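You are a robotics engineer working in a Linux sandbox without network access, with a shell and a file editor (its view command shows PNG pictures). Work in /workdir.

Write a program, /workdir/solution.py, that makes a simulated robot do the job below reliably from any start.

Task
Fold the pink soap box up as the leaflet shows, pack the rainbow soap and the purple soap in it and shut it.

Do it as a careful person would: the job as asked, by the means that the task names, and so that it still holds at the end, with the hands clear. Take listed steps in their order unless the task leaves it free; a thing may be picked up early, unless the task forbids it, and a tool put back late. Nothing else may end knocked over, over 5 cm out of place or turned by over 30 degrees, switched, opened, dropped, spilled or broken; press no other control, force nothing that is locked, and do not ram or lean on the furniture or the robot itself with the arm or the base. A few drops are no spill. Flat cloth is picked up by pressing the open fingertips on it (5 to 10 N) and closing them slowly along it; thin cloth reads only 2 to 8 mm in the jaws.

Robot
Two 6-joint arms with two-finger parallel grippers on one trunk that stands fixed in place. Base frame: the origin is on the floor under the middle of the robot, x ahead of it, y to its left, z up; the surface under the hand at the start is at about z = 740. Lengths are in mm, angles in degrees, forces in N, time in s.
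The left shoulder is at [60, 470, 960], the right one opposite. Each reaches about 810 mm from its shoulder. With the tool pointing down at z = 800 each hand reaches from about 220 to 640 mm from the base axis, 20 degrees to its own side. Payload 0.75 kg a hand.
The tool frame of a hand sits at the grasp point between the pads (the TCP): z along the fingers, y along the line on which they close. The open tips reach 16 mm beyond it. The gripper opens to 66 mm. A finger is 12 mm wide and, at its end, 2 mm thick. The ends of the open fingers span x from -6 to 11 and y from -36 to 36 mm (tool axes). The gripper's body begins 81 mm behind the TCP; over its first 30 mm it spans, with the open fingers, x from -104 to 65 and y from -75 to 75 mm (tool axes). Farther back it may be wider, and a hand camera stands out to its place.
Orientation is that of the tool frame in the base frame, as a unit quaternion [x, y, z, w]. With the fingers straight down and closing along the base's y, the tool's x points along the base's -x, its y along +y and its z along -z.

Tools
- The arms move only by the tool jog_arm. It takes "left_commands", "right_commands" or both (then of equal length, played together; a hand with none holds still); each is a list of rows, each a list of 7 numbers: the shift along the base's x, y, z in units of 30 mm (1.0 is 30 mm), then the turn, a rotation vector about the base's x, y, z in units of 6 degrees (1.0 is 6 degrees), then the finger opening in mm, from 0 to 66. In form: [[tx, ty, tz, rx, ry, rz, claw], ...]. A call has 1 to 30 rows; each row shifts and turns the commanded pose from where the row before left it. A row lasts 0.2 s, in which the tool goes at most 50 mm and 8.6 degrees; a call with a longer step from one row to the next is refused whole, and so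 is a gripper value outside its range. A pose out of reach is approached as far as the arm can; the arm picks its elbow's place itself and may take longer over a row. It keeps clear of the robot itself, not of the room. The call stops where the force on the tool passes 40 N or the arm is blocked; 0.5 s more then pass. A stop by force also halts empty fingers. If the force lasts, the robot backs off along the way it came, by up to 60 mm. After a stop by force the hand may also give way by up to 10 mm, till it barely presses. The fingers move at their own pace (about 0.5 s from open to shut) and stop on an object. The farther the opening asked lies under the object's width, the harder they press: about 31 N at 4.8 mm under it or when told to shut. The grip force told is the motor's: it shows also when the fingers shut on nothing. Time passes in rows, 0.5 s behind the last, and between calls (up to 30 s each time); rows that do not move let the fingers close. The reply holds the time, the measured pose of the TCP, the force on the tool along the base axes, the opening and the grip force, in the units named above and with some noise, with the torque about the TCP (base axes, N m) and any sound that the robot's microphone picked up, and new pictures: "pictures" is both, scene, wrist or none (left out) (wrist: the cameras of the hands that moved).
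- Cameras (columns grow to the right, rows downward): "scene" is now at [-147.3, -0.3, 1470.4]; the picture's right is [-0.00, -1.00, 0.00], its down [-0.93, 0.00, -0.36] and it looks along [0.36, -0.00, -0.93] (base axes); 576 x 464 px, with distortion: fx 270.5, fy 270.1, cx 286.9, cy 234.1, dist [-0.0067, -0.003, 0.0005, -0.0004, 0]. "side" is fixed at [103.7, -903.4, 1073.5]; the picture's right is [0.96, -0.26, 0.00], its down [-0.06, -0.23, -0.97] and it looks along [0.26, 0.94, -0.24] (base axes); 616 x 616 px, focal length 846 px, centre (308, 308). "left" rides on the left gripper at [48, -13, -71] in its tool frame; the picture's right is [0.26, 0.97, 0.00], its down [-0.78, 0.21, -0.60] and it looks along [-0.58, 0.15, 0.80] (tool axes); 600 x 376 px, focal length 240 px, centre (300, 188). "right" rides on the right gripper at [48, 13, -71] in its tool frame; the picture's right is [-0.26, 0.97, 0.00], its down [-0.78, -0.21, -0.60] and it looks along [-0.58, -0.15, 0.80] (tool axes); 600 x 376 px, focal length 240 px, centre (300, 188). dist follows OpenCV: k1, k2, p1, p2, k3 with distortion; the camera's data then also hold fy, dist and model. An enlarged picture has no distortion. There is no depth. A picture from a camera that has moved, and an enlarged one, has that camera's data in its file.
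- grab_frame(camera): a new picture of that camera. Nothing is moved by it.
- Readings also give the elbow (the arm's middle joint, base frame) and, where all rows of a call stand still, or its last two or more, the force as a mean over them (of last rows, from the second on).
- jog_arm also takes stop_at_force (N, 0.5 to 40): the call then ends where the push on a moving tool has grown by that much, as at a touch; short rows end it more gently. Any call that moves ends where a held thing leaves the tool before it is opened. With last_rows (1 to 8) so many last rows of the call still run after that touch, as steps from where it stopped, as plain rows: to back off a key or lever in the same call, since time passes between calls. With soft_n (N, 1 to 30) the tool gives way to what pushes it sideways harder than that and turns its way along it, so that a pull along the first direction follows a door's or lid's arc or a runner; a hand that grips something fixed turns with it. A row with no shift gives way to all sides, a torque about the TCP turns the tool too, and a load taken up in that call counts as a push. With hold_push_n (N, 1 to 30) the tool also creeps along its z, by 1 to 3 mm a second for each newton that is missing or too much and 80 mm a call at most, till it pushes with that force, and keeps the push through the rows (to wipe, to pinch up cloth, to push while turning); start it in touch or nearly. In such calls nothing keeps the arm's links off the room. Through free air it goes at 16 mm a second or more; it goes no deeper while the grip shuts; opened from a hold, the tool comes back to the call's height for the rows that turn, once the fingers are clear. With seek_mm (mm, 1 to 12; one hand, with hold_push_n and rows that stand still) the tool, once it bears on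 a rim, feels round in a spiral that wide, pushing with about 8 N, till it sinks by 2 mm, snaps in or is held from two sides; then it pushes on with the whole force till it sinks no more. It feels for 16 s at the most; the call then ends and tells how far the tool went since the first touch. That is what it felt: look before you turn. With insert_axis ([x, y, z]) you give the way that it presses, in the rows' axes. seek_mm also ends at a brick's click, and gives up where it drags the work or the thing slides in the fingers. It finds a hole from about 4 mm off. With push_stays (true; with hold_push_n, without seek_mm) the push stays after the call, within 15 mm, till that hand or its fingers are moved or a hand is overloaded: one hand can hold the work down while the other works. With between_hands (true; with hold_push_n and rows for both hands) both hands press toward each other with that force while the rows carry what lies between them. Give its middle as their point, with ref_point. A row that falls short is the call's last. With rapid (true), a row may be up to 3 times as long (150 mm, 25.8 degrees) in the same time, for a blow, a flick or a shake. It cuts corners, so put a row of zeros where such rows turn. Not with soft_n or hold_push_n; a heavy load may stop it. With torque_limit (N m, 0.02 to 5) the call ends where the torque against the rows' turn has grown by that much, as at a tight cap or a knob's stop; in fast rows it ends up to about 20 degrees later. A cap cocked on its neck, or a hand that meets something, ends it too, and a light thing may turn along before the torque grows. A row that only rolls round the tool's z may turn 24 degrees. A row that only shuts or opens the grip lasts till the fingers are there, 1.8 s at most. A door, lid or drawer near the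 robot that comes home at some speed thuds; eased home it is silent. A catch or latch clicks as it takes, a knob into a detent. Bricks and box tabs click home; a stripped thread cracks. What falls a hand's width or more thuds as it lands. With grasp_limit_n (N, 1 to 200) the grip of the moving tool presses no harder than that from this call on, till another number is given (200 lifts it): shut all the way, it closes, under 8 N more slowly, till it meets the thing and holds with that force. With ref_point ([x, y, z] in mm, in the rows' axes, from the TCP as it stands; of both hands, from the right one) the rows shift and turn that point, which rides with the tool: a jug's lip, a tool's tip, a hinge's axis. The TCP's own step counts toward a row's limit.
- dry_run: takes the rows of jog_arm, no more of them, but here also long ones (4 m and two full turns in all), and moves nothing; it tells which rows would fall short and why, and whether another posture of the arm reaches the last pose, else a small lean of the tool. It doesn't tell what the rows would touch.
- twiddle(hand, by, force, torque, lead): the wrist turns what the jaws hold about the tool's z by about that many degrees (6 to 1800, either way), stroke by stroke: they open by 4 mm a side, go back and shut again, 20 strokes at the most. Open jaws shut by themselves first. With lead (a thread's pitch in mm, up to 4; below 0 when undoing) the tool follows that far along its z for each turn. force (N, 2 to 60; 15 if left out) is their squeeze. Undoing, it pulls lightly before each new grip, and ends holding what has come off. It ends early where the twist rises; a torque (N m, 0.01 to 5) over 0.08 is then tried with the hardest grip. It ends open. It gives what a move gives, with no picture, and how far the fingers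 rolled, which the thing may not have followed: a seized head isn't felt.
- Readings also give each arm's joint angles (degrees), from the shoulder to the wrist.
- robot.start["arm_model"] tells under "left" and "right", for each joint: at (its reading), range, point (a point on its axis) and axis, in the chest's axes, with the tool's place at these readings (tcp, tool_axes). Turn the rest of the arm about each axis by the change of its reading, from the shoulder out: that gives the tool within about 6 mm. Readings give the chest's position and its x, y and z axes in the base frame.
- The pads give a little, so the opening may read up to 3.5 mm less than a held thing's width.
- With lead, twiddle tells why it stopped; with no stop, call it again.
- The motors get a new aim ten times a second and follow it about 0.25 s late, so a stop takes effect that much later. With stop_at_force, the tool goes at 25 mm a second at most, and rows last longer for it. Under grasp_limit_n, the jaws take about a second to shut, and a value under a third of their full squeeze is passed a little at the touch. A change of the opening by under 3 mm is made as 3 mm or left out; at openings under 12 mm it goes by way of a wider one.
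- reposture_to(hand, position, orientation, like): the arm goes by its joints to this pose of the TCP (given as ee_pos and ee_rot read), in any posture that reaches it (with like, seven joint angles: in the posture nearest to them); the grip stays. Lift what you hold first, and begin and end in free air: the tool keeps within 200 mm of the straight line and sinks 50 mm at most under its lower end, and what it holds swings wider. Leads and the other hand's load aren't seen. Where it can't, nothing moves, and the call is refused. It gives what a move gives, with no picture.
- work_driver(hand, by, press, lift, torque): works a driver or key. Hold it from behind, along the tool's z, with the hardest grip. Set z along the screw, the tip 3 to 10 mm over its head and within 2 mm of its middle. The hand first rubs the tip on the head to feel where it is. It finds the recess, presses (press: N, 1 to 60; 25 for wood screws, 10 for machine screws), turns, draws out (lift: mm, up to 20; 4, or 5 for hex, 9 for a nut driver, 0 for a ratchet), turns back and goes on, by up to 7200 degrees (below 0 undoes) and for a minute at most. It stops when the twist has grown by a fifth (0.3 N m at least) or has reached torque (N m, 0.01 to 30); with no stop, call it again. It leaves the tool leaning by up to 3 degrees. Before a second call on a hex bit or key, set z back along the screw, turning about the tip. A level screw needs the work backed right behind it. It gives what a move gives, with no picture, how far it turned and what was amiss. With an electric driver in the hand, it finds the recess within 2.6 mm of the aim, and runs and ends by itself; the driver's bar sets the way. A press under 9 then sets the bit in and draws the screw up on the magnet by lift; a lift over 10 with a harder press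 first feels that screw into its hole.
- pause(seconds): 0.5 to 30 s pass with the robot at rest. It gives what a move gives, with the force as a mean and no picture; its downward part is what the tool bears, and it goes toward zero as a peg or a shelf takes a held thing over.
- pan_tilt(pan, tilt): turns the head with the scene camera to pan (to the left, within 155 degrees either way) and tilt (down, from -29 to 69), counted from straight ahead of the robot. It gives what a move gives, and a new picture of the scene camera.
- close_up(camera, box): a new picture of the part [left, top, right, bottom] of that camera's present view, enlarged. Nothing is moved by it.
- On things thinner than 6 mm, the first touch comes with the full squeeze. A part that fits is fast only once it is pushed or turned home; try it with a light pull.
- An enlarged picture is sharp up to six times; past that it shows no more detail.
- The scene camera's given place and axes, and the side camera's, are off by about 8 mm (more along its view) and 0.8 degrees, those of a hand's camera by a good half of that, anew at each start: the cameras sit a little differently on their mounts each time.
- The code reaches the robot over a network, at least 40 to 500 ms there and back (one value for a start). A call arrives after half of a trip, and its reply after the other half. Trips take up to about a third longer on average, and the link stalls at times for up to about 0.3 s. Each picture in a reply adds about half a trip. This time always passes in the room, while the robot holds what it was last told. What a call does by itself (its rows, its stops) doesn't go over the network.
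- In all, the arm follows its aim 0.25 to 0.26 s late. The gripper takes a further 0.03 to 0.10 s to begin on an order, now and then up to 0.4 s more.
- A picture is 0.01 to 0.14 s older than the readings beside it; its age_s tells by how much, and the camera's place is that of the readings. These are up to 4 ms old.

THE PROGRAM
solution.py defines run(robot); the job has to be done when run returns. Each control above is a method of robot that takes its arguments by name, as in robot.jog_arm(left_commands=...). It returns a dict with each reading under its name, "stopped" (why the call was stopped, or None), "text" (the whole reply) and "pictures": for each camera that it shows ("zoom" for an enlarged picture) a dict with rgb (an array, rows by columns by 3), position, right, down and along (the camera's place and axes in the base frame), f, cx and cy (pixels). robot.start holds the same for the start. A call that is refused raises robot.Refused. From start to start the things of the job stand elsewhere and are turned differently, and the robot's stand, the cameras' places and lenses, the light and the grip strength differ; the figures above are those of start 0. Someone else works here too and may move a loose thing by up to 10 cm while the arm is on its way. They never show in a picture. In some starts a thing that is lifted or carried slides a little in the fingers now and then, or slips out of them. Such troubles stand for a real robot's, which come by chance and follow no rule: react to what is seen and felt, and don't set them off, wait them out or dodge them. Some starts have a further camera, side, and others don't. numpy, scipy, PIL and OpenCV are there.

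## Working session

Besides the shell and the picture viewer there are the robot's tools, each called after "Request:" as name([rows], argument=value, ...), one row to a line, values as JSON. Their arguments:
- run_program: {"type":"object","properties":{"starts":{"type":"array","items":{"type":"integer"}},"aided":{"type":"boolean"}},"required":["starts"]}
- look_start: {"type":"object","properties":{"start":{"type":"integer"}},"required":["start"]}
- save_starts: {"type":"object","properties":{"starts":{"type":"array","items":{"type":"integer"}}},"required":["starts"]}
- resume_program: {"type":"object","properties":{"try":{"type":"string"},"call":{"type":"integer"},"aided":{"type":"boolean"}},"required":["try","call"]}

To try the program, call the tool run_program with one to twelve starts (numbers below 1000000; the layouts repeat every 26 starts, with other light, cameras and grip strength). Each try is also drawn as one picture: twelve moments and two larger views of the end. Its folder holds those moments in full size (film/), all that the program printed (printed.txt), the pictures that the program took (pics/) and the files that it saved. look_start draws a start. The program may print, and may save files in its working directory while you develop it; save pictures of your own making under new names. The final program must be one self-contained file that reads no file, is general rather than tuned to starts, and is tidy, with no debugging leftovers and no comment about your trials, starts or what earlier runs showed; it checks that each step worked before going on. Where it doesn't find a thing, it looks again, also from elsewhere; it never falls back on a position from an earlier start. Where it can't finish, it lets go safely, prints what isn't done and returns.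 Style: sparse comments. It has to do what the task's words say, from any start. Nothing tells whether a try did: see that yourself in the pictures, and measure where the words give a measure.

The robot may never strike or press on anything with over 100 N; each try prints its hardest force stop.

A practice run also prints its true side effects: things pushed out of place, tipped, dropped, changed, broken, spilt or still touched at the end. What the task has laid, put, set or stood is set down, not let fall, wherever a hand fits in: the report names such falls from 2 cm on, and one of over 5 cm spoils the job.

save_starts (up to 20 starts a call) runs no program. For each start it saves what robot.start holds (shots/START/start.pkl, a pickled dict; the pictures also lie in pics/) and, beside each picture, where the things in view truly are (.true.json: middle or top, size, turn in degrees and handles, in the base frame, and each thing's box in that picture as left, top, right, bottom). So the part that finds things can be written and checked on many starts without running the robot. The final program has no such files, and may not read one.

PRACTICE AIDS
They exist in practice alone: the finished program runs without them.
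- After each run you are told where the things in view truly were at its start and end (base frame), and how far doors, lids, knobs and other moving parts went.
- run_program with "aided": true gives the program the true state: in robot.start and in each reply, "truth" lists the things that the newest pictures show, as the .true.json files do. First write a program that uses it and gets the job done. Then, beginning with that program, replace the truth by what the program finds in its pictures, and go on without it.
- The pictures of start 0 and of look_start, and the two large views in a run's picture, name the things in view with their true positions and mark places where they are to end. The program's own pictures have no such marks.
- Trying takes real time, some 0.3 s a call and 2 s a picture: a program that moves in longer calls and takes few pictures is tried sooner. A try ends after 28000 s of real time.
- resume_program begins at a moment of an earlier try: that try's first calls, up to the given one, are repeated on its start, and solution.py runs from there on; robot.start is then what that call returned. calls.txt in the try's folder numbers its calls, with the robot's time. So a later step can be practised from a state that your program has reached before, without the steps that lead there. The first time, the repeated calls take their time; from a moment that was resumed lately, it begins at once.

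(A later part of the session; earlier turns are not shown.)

```bash
cd /workdir && cat dev/shut_ok.py; for s in 6 13 0; do echo == $s; sed -n '/== packed/,$p' runs/077_start$s/log.txt | grep -v "find_box\|soap [rp]" | head -24 | cut -c1-220; done; ls runs/077_start6 runs/077_start6/film
```

```text
def truthbox(job,cam):
    TRUTH('',cam);b=PX.truth['pink soap box'];job.box=flat_pose(b['centre'][0]+2.5,b['centre'][1]-(2 if cam=='left' else 4),b['yaw'])
def heard():return [l for l in PX.last['text'].split('\n') if 'heard' in l]
def lidpose(job,b,l,d,lean):
    c=Crease(job.box,'back wall',0,lean,180,0);a=b+l
    e,n=vec(cosd(a),sind(a)),vec(sind(a),-cosd(a))
    E=vec(0,1.45)+36.1*vec(cosd(b),sind(b))+94*e+1.45*n
    x=vec(cosd(lean),-sind(lean));f=vec(sind(lean-22),cosd(lean-22))
    p=E-d*f+5*x if f@n<0 else E-d*e+5*x*np.sign(x@n)
    return c.pose(*p),c.vector(*-n)
def lpush(job,S,F=3,H=0,verbose=True):
    rig=job.rig;L,R=rig.arms;back=job.box.R[:,1]
    for s0,s1 in zip(S,S[1:]):
        rows=[]
        for t in(.33,.66,1):
            p,n=lidpose(job,*(np.array(s0)+t*np.subtract(s1,s0)));rows+=L.rows([p],6,load=F*n-back*(3 if s1[0]<35 else H))
        rig.send({L:rows})
        if verbose:state(job,s1)
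    return p
def state(job,tag):
    L,R=job.rig.arms;B=job.box
    LOG(tag,'L',B.R.T@(L.pose.p-L.target.p),B.R.T@L.force,'R',B.inv()(R.pose.p),B.R.T@R.force,heard());TRUTH('','side')
RROLL=90
def rpose(job,y,z,lean):return Pose(job.box((0,y-2,z)),aim(job.box.yaw+90,lean,RROLL))
def raise3(job):
    rig=job.rig;L,R=rig.arms;c=Crease(job.box,'back wall',0,36,180,0)
    rig.travel(L,c.pose(165,70),c.pose(158,14),claw=40);rig.move(L,c.pose(145,5),c.pose(131,5),speed=4,load=c.vector(-1,0));TRUTH('in','side')
    lpush(job,[(4,5,10,36),(14,10,12,38),(30,14,15,38),(50,16,22,40),(70,16,28,40),(88,18,32,40),(88,28,34,40)],verbose=False);TRUTH('up','side')
    rig.send({R:R.stay(3,load=np.zeros(3))+R.rows([R.target.shifted(0,0,8),Pose(job.box((0,-60,55)),R.target.R)],8)})
    rig.move(R,rpose(job,-70,50,28),rpose(job,-66,25,28),speed=10,free=True,claw=0);rig.move(R,rpose(job,-53,25,28),speed=4);state(job,'stop')
    lpush(job,[(88,28,34,40),(88,45,36,42),(86,60,38,45),(84,73,40,45)],F=6)
    CHECK('stop',job)
def tuck(job):
    rig=job.rig;L,R=rig.arms;back=job.box.R[:,1]
    ZOOM('side',job.box((0,0,40)),110)
    rig.move(R,rpose(job,-60,28,26),rpose(job,-60,44,22),speed=5);state(job,'raised')
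    for y,z,F,D in((-52,44,2,0),(-47,41,7,3),(-42,39,10,4),(-39,38,10,4)):
        rows=R.rows([rpose(job,y,z,22)],3,load=F*back-D*UP)
        rig.send({R:rows,L:L.stay(len(rows),load=-(2+.5*F)*back-(6+.3*F)*UP)});state(job,y)
    ZOOM('side',job.box((0,0,40)),110);CHECK('pushed',job)
    lpush(job,[(84,73,40,45),(84,78,40,45),(85,82,40,45),(86,85,40,45)],F=14,H=3)
    ZOOM('side',job.box((0,0,40)),110)
    rig.send({R:R.rows([rpose(job,-46,44,24),rpose(job,-60,50,26),rpose(job,-62,25,28),rpose(job,-53,25,28)],5,load=np.zeros(3)),L:L.stay(3,load=-12*UP)});state(job,'R off')
    p=lpush(job,[(86,85,40,45),(89,93,40,45)],F=16)
    CHECK('down',job);PX.pause(seconds=5)
    rig.move(R,rpose(job,-90,40,28),rpose(job,-120,100,28))
    for z in(10,90):
        rig.move(L,p.shifted(0,0,z),load=np.zeros(3),speed=6);state(job,z)
    PX.pause(seconds=20);TRUTH('later','side');LOG({short(n):x['now'] for n,x in PX.truth.items() if 'now' in x})
    ZOOM('side',job.box((0,30,50)),150)
def where(job,tag,cam='right'):
    TRUTH(tag,cam);b=PX.truth['pink soap box'];B=flat_pose(*b['centre'][:2],b['yaw'])
    LOG([(n,B.inv()(x['centre']),x['yaw']-b['yaw']) for n,x in PX.truth.items() if n in('rainbow soap','purple soap')])
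def soaps(job):
    rig=job.rig;L,R=rig.arms
    rig.travel(L,rest_pose(L));TRUTH('','side');T=dict(PX.truth)
    for name,x in(('rainbow soap',-35),('purple soap',35)):
        t=T[name];soap=Pose((t['centre'][0]+0.5,t['centre'][1]-2,770),turn(UP,t['yaw']+180))
        grip=Pose((0,0,-12),aim(0,18))
        a=soap*grip
        rig.travel(R,a.shifted(0,0,70),a.shifted(0,0,25),claw=66)
        rig.send({R:R.rows([a],5)+R.stay(4,claw=0)},grasp_limit_n=200)
        rig.move(R,a.shifted(0,0,60),speed=15);TRUTH('lifted','right');LOG(R.pose.inv()(PX.truth[name]['centre']))
        b=job.box*Pose((x,3,CARD+24),turn(UP,90))*grip
        rig.move(R,*R.route(b.shifted(0,0,60)),speed=25);where(job,'above');LOG(R.pose.inv()(PX.truth[name]['centre']),R.pose.p-R.target.p)
        rig.move(R,b.shifted(0,0,10),b.shifted(0,0,0),speed=6);where(job,'down');LOG(R.pose.p-R.target.p,R.force)
        rig.send({R:R.stay(2,claw=57)+R.rows([b.shifted(0,0,60)],10)});where(job,'off')
def experiment(job):
    rig=job.rig;L,R=rig.arms
    job.carry(L,'left side',flat_pose(345,55,-25));truthbox(job,'left');rig.move(L,L.target.shifted(60,130,20));truthbox(job,'right')
    soaps(job);truthbox(job,'left')
    pose=Pose(job.box((0,-8,CARD+24+2.5)),aim(job.box.yaw+90,32,180))
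    rig.travel(R,pose.shifted(0,0,60),pose.shifted(0,0,15),claw=60);rig.send({R:R.rows([pose],4)+R.stay(4,load=-18*UP)})
    CHECK('ready',job);where(job,'held')
    raise3(job);tuck(job)
== 6
#465 == packed t 1030 real 1306
#469 locate right [[80 1.00] [77 1.00]] [ 0.1 -2.1 -0.6] {} |  {LID:13.2} err [-7.5 -2.2 -0.3]
#472 locate left [[50 0.58] [59 0.94]] [ 0.7  5.1 -2.5] {} |  err [-6.8  3.  -0.3]
#476 lid [88 28 34 40] [ 0.7 -0.6 -1.3] |  {LID:47.6 BW:74.4}
#481 lid [84 73 40 45] [-0.4  1.5 -2.2] |  {LID:64.1 BW:90.7 RBE:90.1 LBE:90.1}
#484 tuck [ -0.6 -55.3  40.3] |  {LID:65.4 LF:72.3} at [330. 118.   0.   0.]
#486 tuck [ -0.6 -50.6  39.3] |  {LF:81.0 LID:67.0 FW:90.7 RFE:91.2 LFE:91.2} at [330. 120.   0.   0.]
#488 tuck [ -0.1 -42.3  39.4] |  {LF:82.7 LID:71.0} at [330. 127.   0.   0.]
#490 tuck [ -0.1 -39.3  39.1] |  at [331. 130.   0.   0.]
#492 STOP stopped in row 8 (left hand): the force on the tool passed its limit at 41 N (the readings True
#493 TROUBLE stopped in row 8 (left hand): the force on the tool passed its limit at 41 N (the readings are from after the stop); the commanded pose is now the measured one |  {LF:83.7 RBE:106 LBE:107}
#498 LAG right [-2.4 -0.4 -8.4]
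#500 survey {LF:61.1 LID:40.2 BW:51.7 RBE:84.9 LBE:85.7 RFE:89.4} err [80.3 18.2 85.1] at [328. 142.  -2.   0.]
#500 plan soaps and lid here inf there [320. 120.   0.] 0.87 0.20 best 0.87
#500 slide [left right side -1 0] [[408 160 83.1] [320 120 0.00]] 10
#502 locate left [[0 0.02] [41 0.40]] [0. 0. 0.] {} |  {FW:89.2} err [80.3 18.2 85.1]
#504 locate left [[0 0.0] [0 0.0]] [0. 0. 0.] {} |  err [80.3 18.2 85.1]
#505 TROUBLE the box isn't where it was expected | 
#511 survey err [79.6 17.9 84.9]
#511 plan soaps and lid here inf there [320. 120.   0.] 0.87 0.20 best 0.87
#511 slide [left right side -1 0] [[408 160 82.9] [320 120 0.0]] 10
#513 locate left [[0 0.00] [42 0.43]] [0. 0. 0.] {} |  err [79.6 17.9 84.9]
#515 locate left [[0 0.0] [0 0.0]] [0. 0. 0.] {} |  err [79.6 17.9 84.9]
#516 TROUBLE the box isn't where it was expected | 
== 13
#465 == packed t 968 real 1271
#468 locate right [[71 1.00] [69 1.00]] [-0.2  0.8 -0.5] {} |  err [0.8 5.6 1.3]
#471 locate left [[39 1.00] [39 1.00]] [ 1.8 -0.3 -0. ] {} |  err [2.6 5.3 1.1]
#475 lid [88 28 34 40] [-0.3 -1.2 -0.6] |  {LID:27.9 BW:89.3 LBE:89.4}
#480 lid [84 73 40 45] [-0.8  0.5  0.2] |  {LID:64.6 LF:54.8 BW:90.8 RBE:90.2} at [360.  57.  -1.   0.]
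#483 tuck [  0.5 -61.8  36.3] |  {LID:68.1 LF:60.7}
#485 tuck [ -1.9 -50.8  35.1] |  {LF:75.7 LID:73.0} at [360.  62.   0.   0.]
#487 tuck [ -0.3 -48.6  33.9] |  {LF:76.9 LFE:91.1 LBE:91.2 RBE:91.3}
#489 tuck [  0.7 -47.6  33.8] |  {LBE:95.6 RBE:95.7} at [361.  64.   0.   0.]
#491 STOP stopped in row 8 (left hand): the force on the tool passed its limit at 40 N (the readings True
#492 TROUBLE stopped in row 8 (left hand): the force on the tool passed its limit at 40 N (the readings are from after the stop); the commanded pose is now the measured one |  {LF:77.9 LID:71.9 LBE:106 RBE:106} at [363. 
#499 survey {LF:57.1 LID:40.9 BW:52.2 RBE:85.3 LBE:84.8} err [87.1 18.  83.5] at [356.  83.   0.   0.]
#499 plan soaps and lid here inf there [360.  60.   0.] 0.17 0.24 best 0.17
#499 slide [left right side -1 0] [[443 101 83.5] [360 60.0 -0.00]] 10
#501 locate left [[0 0.0] [42 0.27]] [0. 0. 0.] {} |  {BW:53.4} err [87.1 18.  83.5]
#503 locate left [[0 0.0] [30 0.43]] [0. 0. 0.] {} |  {BW:52.3} err [87.1 18.  83.5]
#504 TROUBLE the box isn't where it was expected | 
#510 survey err [77.8 17.8 83.4]
#510 plan soaps and lid here inf there [360.  60.   0.] 0.17 0.23 best 0.17
#510 slide [left right side -1 0] [[434 101 83.4] [360 60.0 0.00]] 10
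#512 locate left [[0 0.03] [0 0.03]] [0. 0. 0.] {} |  err [77.8 17.8 83.4]
#514 locate left [[0 0.0] [13 0.28]] [0. 0. 0.] {} |  err [77.8 17.8 83.4]
#515 TROUBLE the box isn't where it was expected | 
#521 survey err [81.2 16.6 83.6]
== 0
#488 == packed t 1032 real 1354
#491 locate right [[91 1.00] [92 0.99]] [-2.4 -0.3  2.2] {} |  err [-5.1  8.5  1.2]
#494 locate left [[73 1.00] [22 0.73]] [-0.4 -5.5  0.1] {} |  err [-5.5  2.   0.7]
#498 lid [88 28 34 40] [-1.3 -2.7  1.8] |  {LID:26.5 BW:90.7}
#503 lid [84 73 40 45] [-2.   0.4  0.8] |  {LID:65.0 LBE:90.2 RBE:90.2}
#506 tuck [ -0.5 -58.5  41.1] |  {LF:71.8 LID:69.7}
#508 tuck [  0.8 -54.5  39.6] |  {LF:80.1 FW:90.8 RFE:91.1 LFE:91.1} at [389.  38.   0.   0.]
#510 tuck [  3.6 -49.6  39.7] |  {LF:81.2 LID:71.9} at [389.  42.   1.   0.]
#512 tuck [  7.6 -49.1  39.7] |  {LBE:99.6 RBE:99.4}
#514 STOP stopped in row 9 (left hand): the force on the tool passed its limit at 40 N (the readings True
#515 TROUBLE stopped in row 9 (left hand): the force on the tool passed its limit at 40 N (the readings are from after the stop); the commanded pose is now the measured one |  at [391.  45.   2.   0.]
#522 survey {LF:59.9 LID:40.5 BW:48.8 LBE:85.5 RBE:84.4} err [77.6 17.5 83.8] at [393.  66.   0.   0.]
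#522 plan soaps and lid here inf there [380.  40.   0.] 0.13 0.31 best 0.13
#522 slide [left right side -1 -25] [[471 83.5 83.8] [380 40.0 0.00]] 10
#524 locate left [[0 0.0] [0 0.0]] [0. 0. 0.] {} |  {LID:41.7 BW:51.8 FW:89.2} err [77.6 17.5 83.8]
#526 locate left [[0 0.09] [39 0.28]] [0. 0. 0.] {} |  {LID:40.6} err [77.6 17.5 83.8]
#527 TROUBLE the box isn't where it was expected | 
#533 survey err [83.4 12.8 81.5]
#533 plan soaps and lid here inf there [380.  40.   0.] 0.13 0.30 best 0.13
#533 slide [left right side -1 -25] [[476 78.8 81.5] [380 40.0 0.0]] 10
#535 locate left [[0 0.0] [0 0.0]] [0. 0. 0.] {} |  {BW:52.9} err [83.4 12.8 81.5]
#537 locate left [[39 0.32] [40 0.32]] [0. 0. 0.] {} |  err [83.4 12.8 81.5]
#538 TROUBLE the box isn't where it was expected | 
#544 survey err [83.6 12.1 81.6]
runs/077_start6:
calls.txt
ck_curled.pkl
ck_front_wall.pkl
ck_left_lid_wing.pkl
ck_left_side.pkl
ck_lid_flap.pkl
ck_packed.pkl
ck_ready.pkl
ck_right_lid_wing.pkl
ck_right_side.pkl
film
film.png
log.txt
o0042.jpg
o0042.pkl
o0052.jpg
o0052.pkl
o0063.jpg
o0063.pkl
o0073.jpg
o0073.pkl
o0082.jpg
o0082.pkl
o0084.jpg
o0084.pkl
o0089.jpg
o0089.pkl
o0107.jpg
o0107.pkl
o0110.jpg
o0110.pkl
o0123.jpg
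o0123.pkl
o0134.jpg
o0134.pkl
o0138.jpg
o0138.pkl
o0140.jpg
o0140.pkl
o0142.jpg
o0142.pkl
o0147.jpg
o0147.pkl
o0166.jpg
o0166.pkl
o0173.jpg
o0173.pkl
o0181.jpg
o0181.pkl
o0192.jpg
o0192.pkl
o0197.jpg
o0197.pkl
o0199.jpg
o0199.pkl
o0201.jpg
o0201.pkl
o0206.jpg
o0206.pkl
o0244.jpg
o0244.pkl
o0299.jpg
o0299.pkl
o0304.jpg
o0304.pkl
o0308.jpg
o0308.pkl
o0311.jpg
o0311.pkl
o0314.jpg
o0314.pkl
o0319.jpg
o0319.pkl
o0336.jpg
o0336.pkl
o0342.jpg
o0342.pkl
o0346.jpg
o0346.pkl
o0349.jpg
o0349.pkl
o0352.jpg
o0352.pkl
o0357.jpg
o0357.pkl
o0376.jpg
o0376.pkl
o0383.jpg
o0383.pkl
o0388.jpg
o0388.pkl
o0390.jpg
o0390.pkl
o0392.jpg
o0392.pkl
o0397.jpg
o0397.pkl
o0426.jpg
o0426.pkl
o0431.jpg
o0431.pkl
o0435.jpg
o0435.pkl
o0438.jpg
o0438.pkl
o0452.jpg
o0452.pkl
o0469.jpg
o0469.pkl
o0472.jpg
o0472.pkl
o0502.jpg
o0502.pkl
o0504.jpg
o0504.pkl
o0513.jpg
o0513.pkl
o0515.jpg
o0515.pkl
o0524.jpg
o0524.pkl
o0526.jpg
o0526.pkl
pics
printed.txt
solution.py

runs/077_start6/film:
00_0s.png
01_46s.png
02_84s.png
03_146s.png
04_196s.png
05_289s.png
06_411s.png
07_582s.png
08_804s.png
09_946s.png
10_1099s.png
11_1151s.png
```

```bash
cd /workdir && for s in 25 16 6 13 0 10 3 18; do echo == $s; sed -n '/do front wall/,/== curled/p' runs/077_start$s/log.txt | grep -v "find_box\|soap [rp]\| press \| plan \|survey" | head -14 | cut -c1-170; done
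```

```text
== 25
#207 do front wall [398.5  78.7 160. ] 0.09 left [[-90 [0.0 40.0 -60.0 36.0 0.60]] [-90 [0.0 68.0 -60.0 36.0 0.60]]]
#209 locate left [[69 1.00] [68 1.00]] [ 2.3 -1.4 -1.4] {} |  err [ 2.7  0.3 -0. ]
#211 locate right [[103 0.99] [102 0.99]] [-3.  -2.3  1.2] {} |  err [-0.2 -2.   0.5]
#217 locate left [[74 1.00] [74 1.00]] [ 0.4  0.5 -1.4] {} |  err [3.1 0.7 0. ]
#220 pressed [-2.5 -0.5] | 
#228 pried [-15.1  36.1] 35.1 |  {IW:13.5 WT:21.2 FW:15.8}
#233 raised {IW:7.5 WT:17.6 FW:18.5}
#238 [-6 66 20] [-5.4 63.6] |  {IW:5.3 WT:14.4 FW:85.9 LFE:88.4 RFE:88.3}
#240 [-18 62 20] [-15.6  61.8] |  {WT:16.6 FW:93.6 LFE:108 RFE:106}
#243 [-24 55 18] [-26.5  56.7] |  {IW:10.3 WT:24.8 FW:99.9 LFE:127 RFE:137 LS:69.3 RS:73.5}
#246 [-24 49 16] [-24.7  50.1] |  {IW:9.3 WT:29.7 FW:103 LFE:134 RFE:142 LS:66.3 RS:69.7}
#248 [-17 45 14] [-15.5  44.1] |  {IW:1.4 WT:17.6 LFE:133 RFE:137 RS:67.8}
#250 [-10 41 14] [-9.2 42.9] |  {WT:15.7 FW:96.8 LFE:106 RFE:108}
#254 locate left [[80 0.97] [80 0.97]] [ 0.1 -3.4 -0.3] {front wall:54.2 wall top:84.9 left side:67.2 right side:80.0} |  {WT:13.4 FW:58.9 LFE:86.4 RFE:85.8} err [ 2.2 -1
== 16
#217 do front wall [342.9 200.9 139.4] 0.96 left [[-90 [0.0 40.0 -90.0 36.0 -0.0]] [-90 [0.0 68.0 -90.0 36.0 -0.0]]]
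#219 locate left [[105 1.00] [105 1.00]] [-0.5 -0.8 -0.5] {} |  err [-8.6  2.  -0.6]
#221 locate right [[80 0.95] [77 0.95]] [-2.6  2.4  0.9] {} |  err [-11.2   4.4  -0.3]
#226 locate left [[107 0.98] [108 0.98]] [-0.8 -0.1 -0.4] {} |  err [-9.4  1.9 -0.9]
#229 pressed [-3.6  1. ] | 
#237 pried [-18.  36.] 35.1 |  {IW:13.7 WT:29.5 FW:13.9} at [349. 196. 140.   0.]
#242 raised {IW:7.7 WT:24.2}
#247 [-6 66 20] [-6.7 67.5] |  {IW:6.4 WT:21.8 FW:82.0 LFE:87.2 RFE:86.7}
#249 [-18 62 20] [-18.5  61.5] |  {WT:24.3 FW:93.1 LFE:104 RFE:100}
#251 [-24 55 18] [-23.1  56.4] |  {IW:9.8 WT:32.1 FW:95.0 LFE:117 RFE:108 LS:77.0}
#254 [-24 49 16] [-21.8  49.6] |  {IW:8.6 WT:44.5 FW:94.0 LFE:106 RFE:106 LS:75.8}
#257 [-17 45 14] [-13.6  44.2] |  {IW:5.1 WT:46.7}
#260 [-10 41 14] [-6.9 42.8] |  {IW:1.0 WT:34.7 FW:89.9 LFE:95.1 RFE:95.1}
#264 locate left [[71 0.97] [68 0.98]] [-3.5 -3.2  0.5] {front wall:53.0 wall top:96.0 left side:76.9 right side:85.0} |  {WT:24.2 FW:53.1 LFE:83.3 RFE:85.0} err [-10.9  
== 6
#197 do front wall [301.7 180.8 149.8] 1.00 left [[-90 [0.0 40.0 -60.0 36.0 0.60]] [-90 [0.0 68.0 -60.0 36.0 0.60]]]
#199 locate left [[89 0.99] [88 0.99]] [ 1.1 -0.3 -0.7] {} |  err [-7.2  0.4  0. ]
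#201 locate right [[113 0.95] [115 0.98]] [-1.1 -1.4  0.3] {} |  err [-8.3 -1.  -0.1]
#206 locate left [[87 1.00] [88 1.00]] [-0.2 -1.1 -0.9] {} |  err [-6.4 -0.6 -0.3]
#209 pressed [-1.5  0.8] | 
#217 pried [-15.6  34.3] 35.1 |  {IW:13.8 WT:26.2 FW:14.2} at [308. 178. 150.   0.]
#222 raised {IW:8.2 WT:22.6 FW:12.4}
#227 [-6 66 20] [-6.2 64.4] |  {IW:5.7 WT:18.8 FW:84.1 LFE:87.9 RFE:88.0}
#229 [-18 62 20] [-15.7  62.5] |  {WT:20.4 FW:92.1 LFE:98.6 RFE:99.7}
#231 [-24 55 18] [-25.4  56.6] |  {IW:10.9 WT:34.0 FW:94.8 LFE:116 RFE:120 LS:77.6 RS:78.6}
#234 [-24 49 16] [-22.5  49.8] |  {WT:61.6 FW:82.9 LFE:90.4 RFE:90.0}
#237 [-17 45 14] [-20.8  46.8] |  {IW:21.2 WT:63.8 FW:80.1 LFE:86.7 RFE:86.7 LS:78.6}
#240 [-10 41 14] [-7.3 40.4] |  {IW:15.6 WT:90.1 FW:63.1 LFE:96.7 RFE:96.7 LS:83.6 RS:83.6}
#244 locate left [[142 1.00] [139 1.00]] [-2.7 -2.8 -0.1] {front wall:51.6 wall top:52.0 left side:80.1 right side:80.0} |  {IW:7.5 WT:51.3 LS:80.8 FW:50.4 RS:80.9 LFE:84
== 13
#200 do front wall [342.8 198.8 150. ] 0.63 left [[-90 [0.0 40.0 -90.0 36.0 -0.0]] [-90 [0.0 68.0 -90.0 36.0 -0.0]]]
#202 locate left [[108 0.98] [107 0.98]] [-0.7  1.1 -1.3] {} |  err [1.1 6.9 0.8]
#204 locate right [[75 1.00] [74 1.00]] [-2.  -2.2 -0.1] {} |  err [-0.9  4.8  1.2]
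#209 locate left [[102 1.00] [104 0.98]] [-0.5 -1.8 -1.3] {} |  err [1.6 6.2 0.6]
#212 pressed [-3.1 -0.3] |  at [340. 191. 149.   0.]
#220 pried [-19.1  35.2] 35.1 |  {IW:13.1 WT:27.8 FW:15.6}
#225 raised {IW:7.2 WT:22.3}
#231 [-6 66 20] [-7.1 67.3] |  {WT:20.9 FW:82.3 LFE:87.7}
#233 [-18 62 20] [-17.4  60.4] |  {WT:24.0 FW:92.5 LFE:104}
#235 [-24 55 18] [-22.3  56.3] |  {IW:9.8 WT:32.4 FW:94.2 LFE:118 LS:79.4}
#238 [-24 49 16] [-26.2  49.1] |  {WT:54.4 FW:92.8 LFE:104 LS:78.4 RS:78.9}
#240 [-17 45 14] [-19.5  46.1] |  {IW:21.6 WT:66.5 FW:80.5 LFE:87.7 LS:79.7}
#243 [-10 41 14] [ 0.7 40.6] |  {IW:20.4 WT:85.9 FW:52.5 LFE:80.7 LS:82.3 RS:82.3} at [340. 189. 149.   0.]
#247 locate left [[150 1.00] [149 1.00]] [-1.5 -1.1 -0.3] {front wall:54.9 wall top:49.0 left side:78.0 right side:80.0} |  {IW:10.4 WT:48.4 FW:51.3 LS:80.3 RS:79.8 LFE:8
== 0
#228 do front wall [378.5  80.6 169.6] 0.10 left [[-90 [0.0 40.0 -60.0 36.0 0.60]] [-90 [0.0 68.0 -60.0 36.0 0.60]]]
#230 locate left [[53 1.00] [53 1.00]] [ 0.4 -3.6  0.9] {} |  err [-6.1  2.   0.4]
#232 locate right [[124 1.00] [123 1.00]] [1.2 3.6 3.6] {} |  err [-4.9  5.6  0.5]
#237 locate left [[49 1.00] [51 1.00]] [-0.2  2.2  0.6] {} |  err [-6.2  3.2  0.2]
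#240 pressed [-2.1  2.5] | 
#248 pried [-17.7  36.9] 35.1 |  {IW:13.9 WT:37.1 FW:9.7}
#253 raised {IW:6.0 WT:28.4 FW:13.7}
#258 [-6 66 20] [-4.7 66.9] |  {BW:1.3 FW:79.3 RFE:86.7}
#260 [-18 62 20] [-18.4  62.8] |  {WT:30.8 FW:91.3 LFE:94.5 RFE:94.5}
#263 [-24 55 18] [-27.1  57.4] |  {IW:10.1 WT:45.9 FW:92.9 LFE:106 RFE:105}
#266 [-24 49 16] [-23.3  49. ] |  {IW:18.6 WT:68.8 FW:81.3 LFE:88.7 RFE:88.8}
#269 [-17 45 14] [-19.5  46.6] |  {WT:71.1 FW:79.8 LFE:87.1 RFE:87.1 LS:81.2 RS:81.2}
#272 [-10 41 14] [-14.8  44.3] |  {IW:28.5 WT:72.1 LS:82.2 RS:82.2}
#276 locate left [[129 1.00] [134 1.00]] [ 1.9 -1.7  1.9] {front wall:51.3 wall top:49.0 left side:82.2 right side:80.0} |  {IW:13.0 WT:42.6 FW:50.9 LS:80.3 LFE:84.9 RFE:
== 10
#164 do front wall [ 420.5   82.9 -179.8] 0.07 left [[-90 [0.0 40.0 -90.0 36.0 0.60]] [-90 [0.0 68.0 -90.0 36.0 0.60]]]
#167 locate left [[91 1.00] [91 1.00]] [-0.8 -0.6 -1.2] {} |  err [-3.3  2.3 -0.4]
#169 locate right [[107 1.00] [103 1.00]] [ 1.6 -2.8  0.5] {} |  err [-1.7 -0.5 -0. ]
#174 locate left [[91 1.00] [90 1.00]] [-0.4 -1.  -1.3] {} |  err [-2.7  2.3 -0.5]
#177 pressed [-2.8  0.2] |  at [ 422.   78. -180.    0.]
#185 pried [-13.6  33.6] 35.1 |  {IW:13.5 WT:18.5 FW:13.0} at [422.  77. 180.   0.]
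#190 raised {IW:9.8 WT:16.4 FW:10.7}
#196 [-6 66 20] [-6.1 68.1] |  {IW:7.1 WT:28.9 FW:76.5 LFE:86.0}
#198 [-18 62 20] [-17.9  63.4] |  {FW:88.6 LFE:90.1 RFE:90.6}
#201 [-24 55 18] [-23.6  54.1] |  {IW:9.5 WT:39.6 FW:93.0 LFE:105 RFE:103}
#204 [-24 49 16] [-26.1  50.3] |  {WT:53.2 LFE:103 LS:78.5}
#207 [-17 45 14] [-18.4  47.8] |  {IW:14.4 WT:66.1 FW:79.7 LFE:86.7 RFE:86.7 RS:78.9}
#210 [-10 41 14] [-13.1  45.5] |  {WT:68.1 FW:78.8 LS:79.6}
#214 locate left [[155 1.00] [166 1.00]] [-1.  -2.1 -0.5] {front wall:57.0 wall top:42.1 left side:75.3 right side:80.0} |  {IW:3.7 WT:48.2 FW:51.7 LS:80.9 RFE:82.8 LFE:8
== 3
#180 do front wall [399.4 166.2 129.7] 0.34 left [[-90 [0.0 40.0 -90.0 36.0 0.60]] [-90 [0.0 68.0 -90.0 36.0 0.60]]]
#182 locate left [[81 1.00] [83 1.00]] [ 1.3 -2.1 -0.7] {} |  err [ 5.8  0.2 -0.3]
#185 locate right [[103 1.00] [95 1.00]] [-2.2  2.9  0.9] {} |  err [ 3.6  3.  -0.1]
#190 locate left [[76 1.00] [77 1.00]] [-0.9 -1.2 -0.8] {} |  err [ 4.8  1.  -0.3] at [395. 162. 130.   0.]
#193 pressed [-1.6  0.6] | 
#201 pried [-17.   36.3] 35.1 |  {IW:13.9 WT:34.0 FW:12.5}
#206 raised {IW:7.1 WT:28.1} at [393. 161. 130.   0.]
#211 [-6 66 20] [-5.6 67.9] |  {WT:26.4 FW:78.5 RFE:86.6}
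#214 [-18 62 20] [-20.2  60.9] |  {WT:30.6 FW:92.0 LFE:97.6 RFE:99.3}
#217 [-24 55 18] [-24.8  54.3] |  {IW:9.9 WT:43.1 FW:94.9 LFE:114 RFE:121 RS:78.7}
#220 [-24 49 16] [-25.4  50.7] |  {IW:8.5 WT:51.9 FW:91.8 LFE:102 RFE:101 LS:77.0}
#223 [-17 45 14] [-16.3  46. ] |  {IW:20.2 WT:65.4 FW:79.7 LFE:86.7 RFE:86.7 LS:79.0}
#226 [-10 41 14] [-13.5  42.2] |  {IW:35.8 FW:76.9 RS:80.8 LS:80.8}
#230 locate left [[137 1.00] [134 1.00]] [-2.2 -2.   0.5] {front wall:55.4 wall top:49.5 left side:75.6 right side:80.0} |  {IW:16.7 WT:42.8 FW:53.2 LS:79.4 LFE:83.1 RFE:
== 18
#190 do front wall [379.  202.2 139.7] 0.66 left [[-90 [0.0 40.0 -90.0 36.0 0.60]] [-90 [0.0 68.0 -90.0 36.0 0.60]]]
#192 locate left [[81 1.00] [81 1.00]] [ 1.6 -0.3 -2. ] {} |  err [ 4.7 -0.1 -0.3]
#195 locate right [[97 1.00] [95 1.00]] [ 0.5 -2.   1.1] {} |  err [ 5.2 -2.1  0. ]
#199 REACH [right hand out of reach, approached as far as the arm can: row 1 (row 1: joint 2 at its end (1 is at the shoulder); short by 7.0 mm and 1.0 degrees)]
#199 TROUBLE a pose was out of reach |  at [375. 200. 140.   0.]
#207 do front wall [377.6 198.1 140.2] 0.57 left [[-90 [0.0 40.0 -90.0 36.0 0.60]] [-90 [0.0 68.0 -90.0 36.0 0.60]]]
#209 locate left [[89 1.00] [90 0.99]] [ 1.6  1.1 -0.8] {} |  err [ 5.2  0.2 -1.1]
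#212 locate right [[104 1.00] [103 1.00]] [ 0.5 -2.7  1.1] {} |  err [ 5.7 -2.5 -0.7]
#217 locate left [[82 1.00] [82 1.00]] [-0.6 -2.2 -0.7] {} |  err [ 5.6  0.  -1. ] at [373. 197. 141.   0.]
#220 pressed [-3.7 -1.9] |  at [373. 195. 141.   0.]
#228 pried [-15.7  34.8] 35.1 |  {IW:13.5 WT:19.2 FW:15.1}
#233 raised {IW:8.0 WT:15.7 FW:16.9}
#238 [-6 66 20] [-5.8 67.5] |  {IW:6.0 WT:13.1 FW:84.3 LFE:88.1 RFE:88.1}
#241 [-18 62 20] [-18.6  63.6] |  {IW:9.1 WT:18.3 FW:93.2 LFE:107 RFE:106}
```

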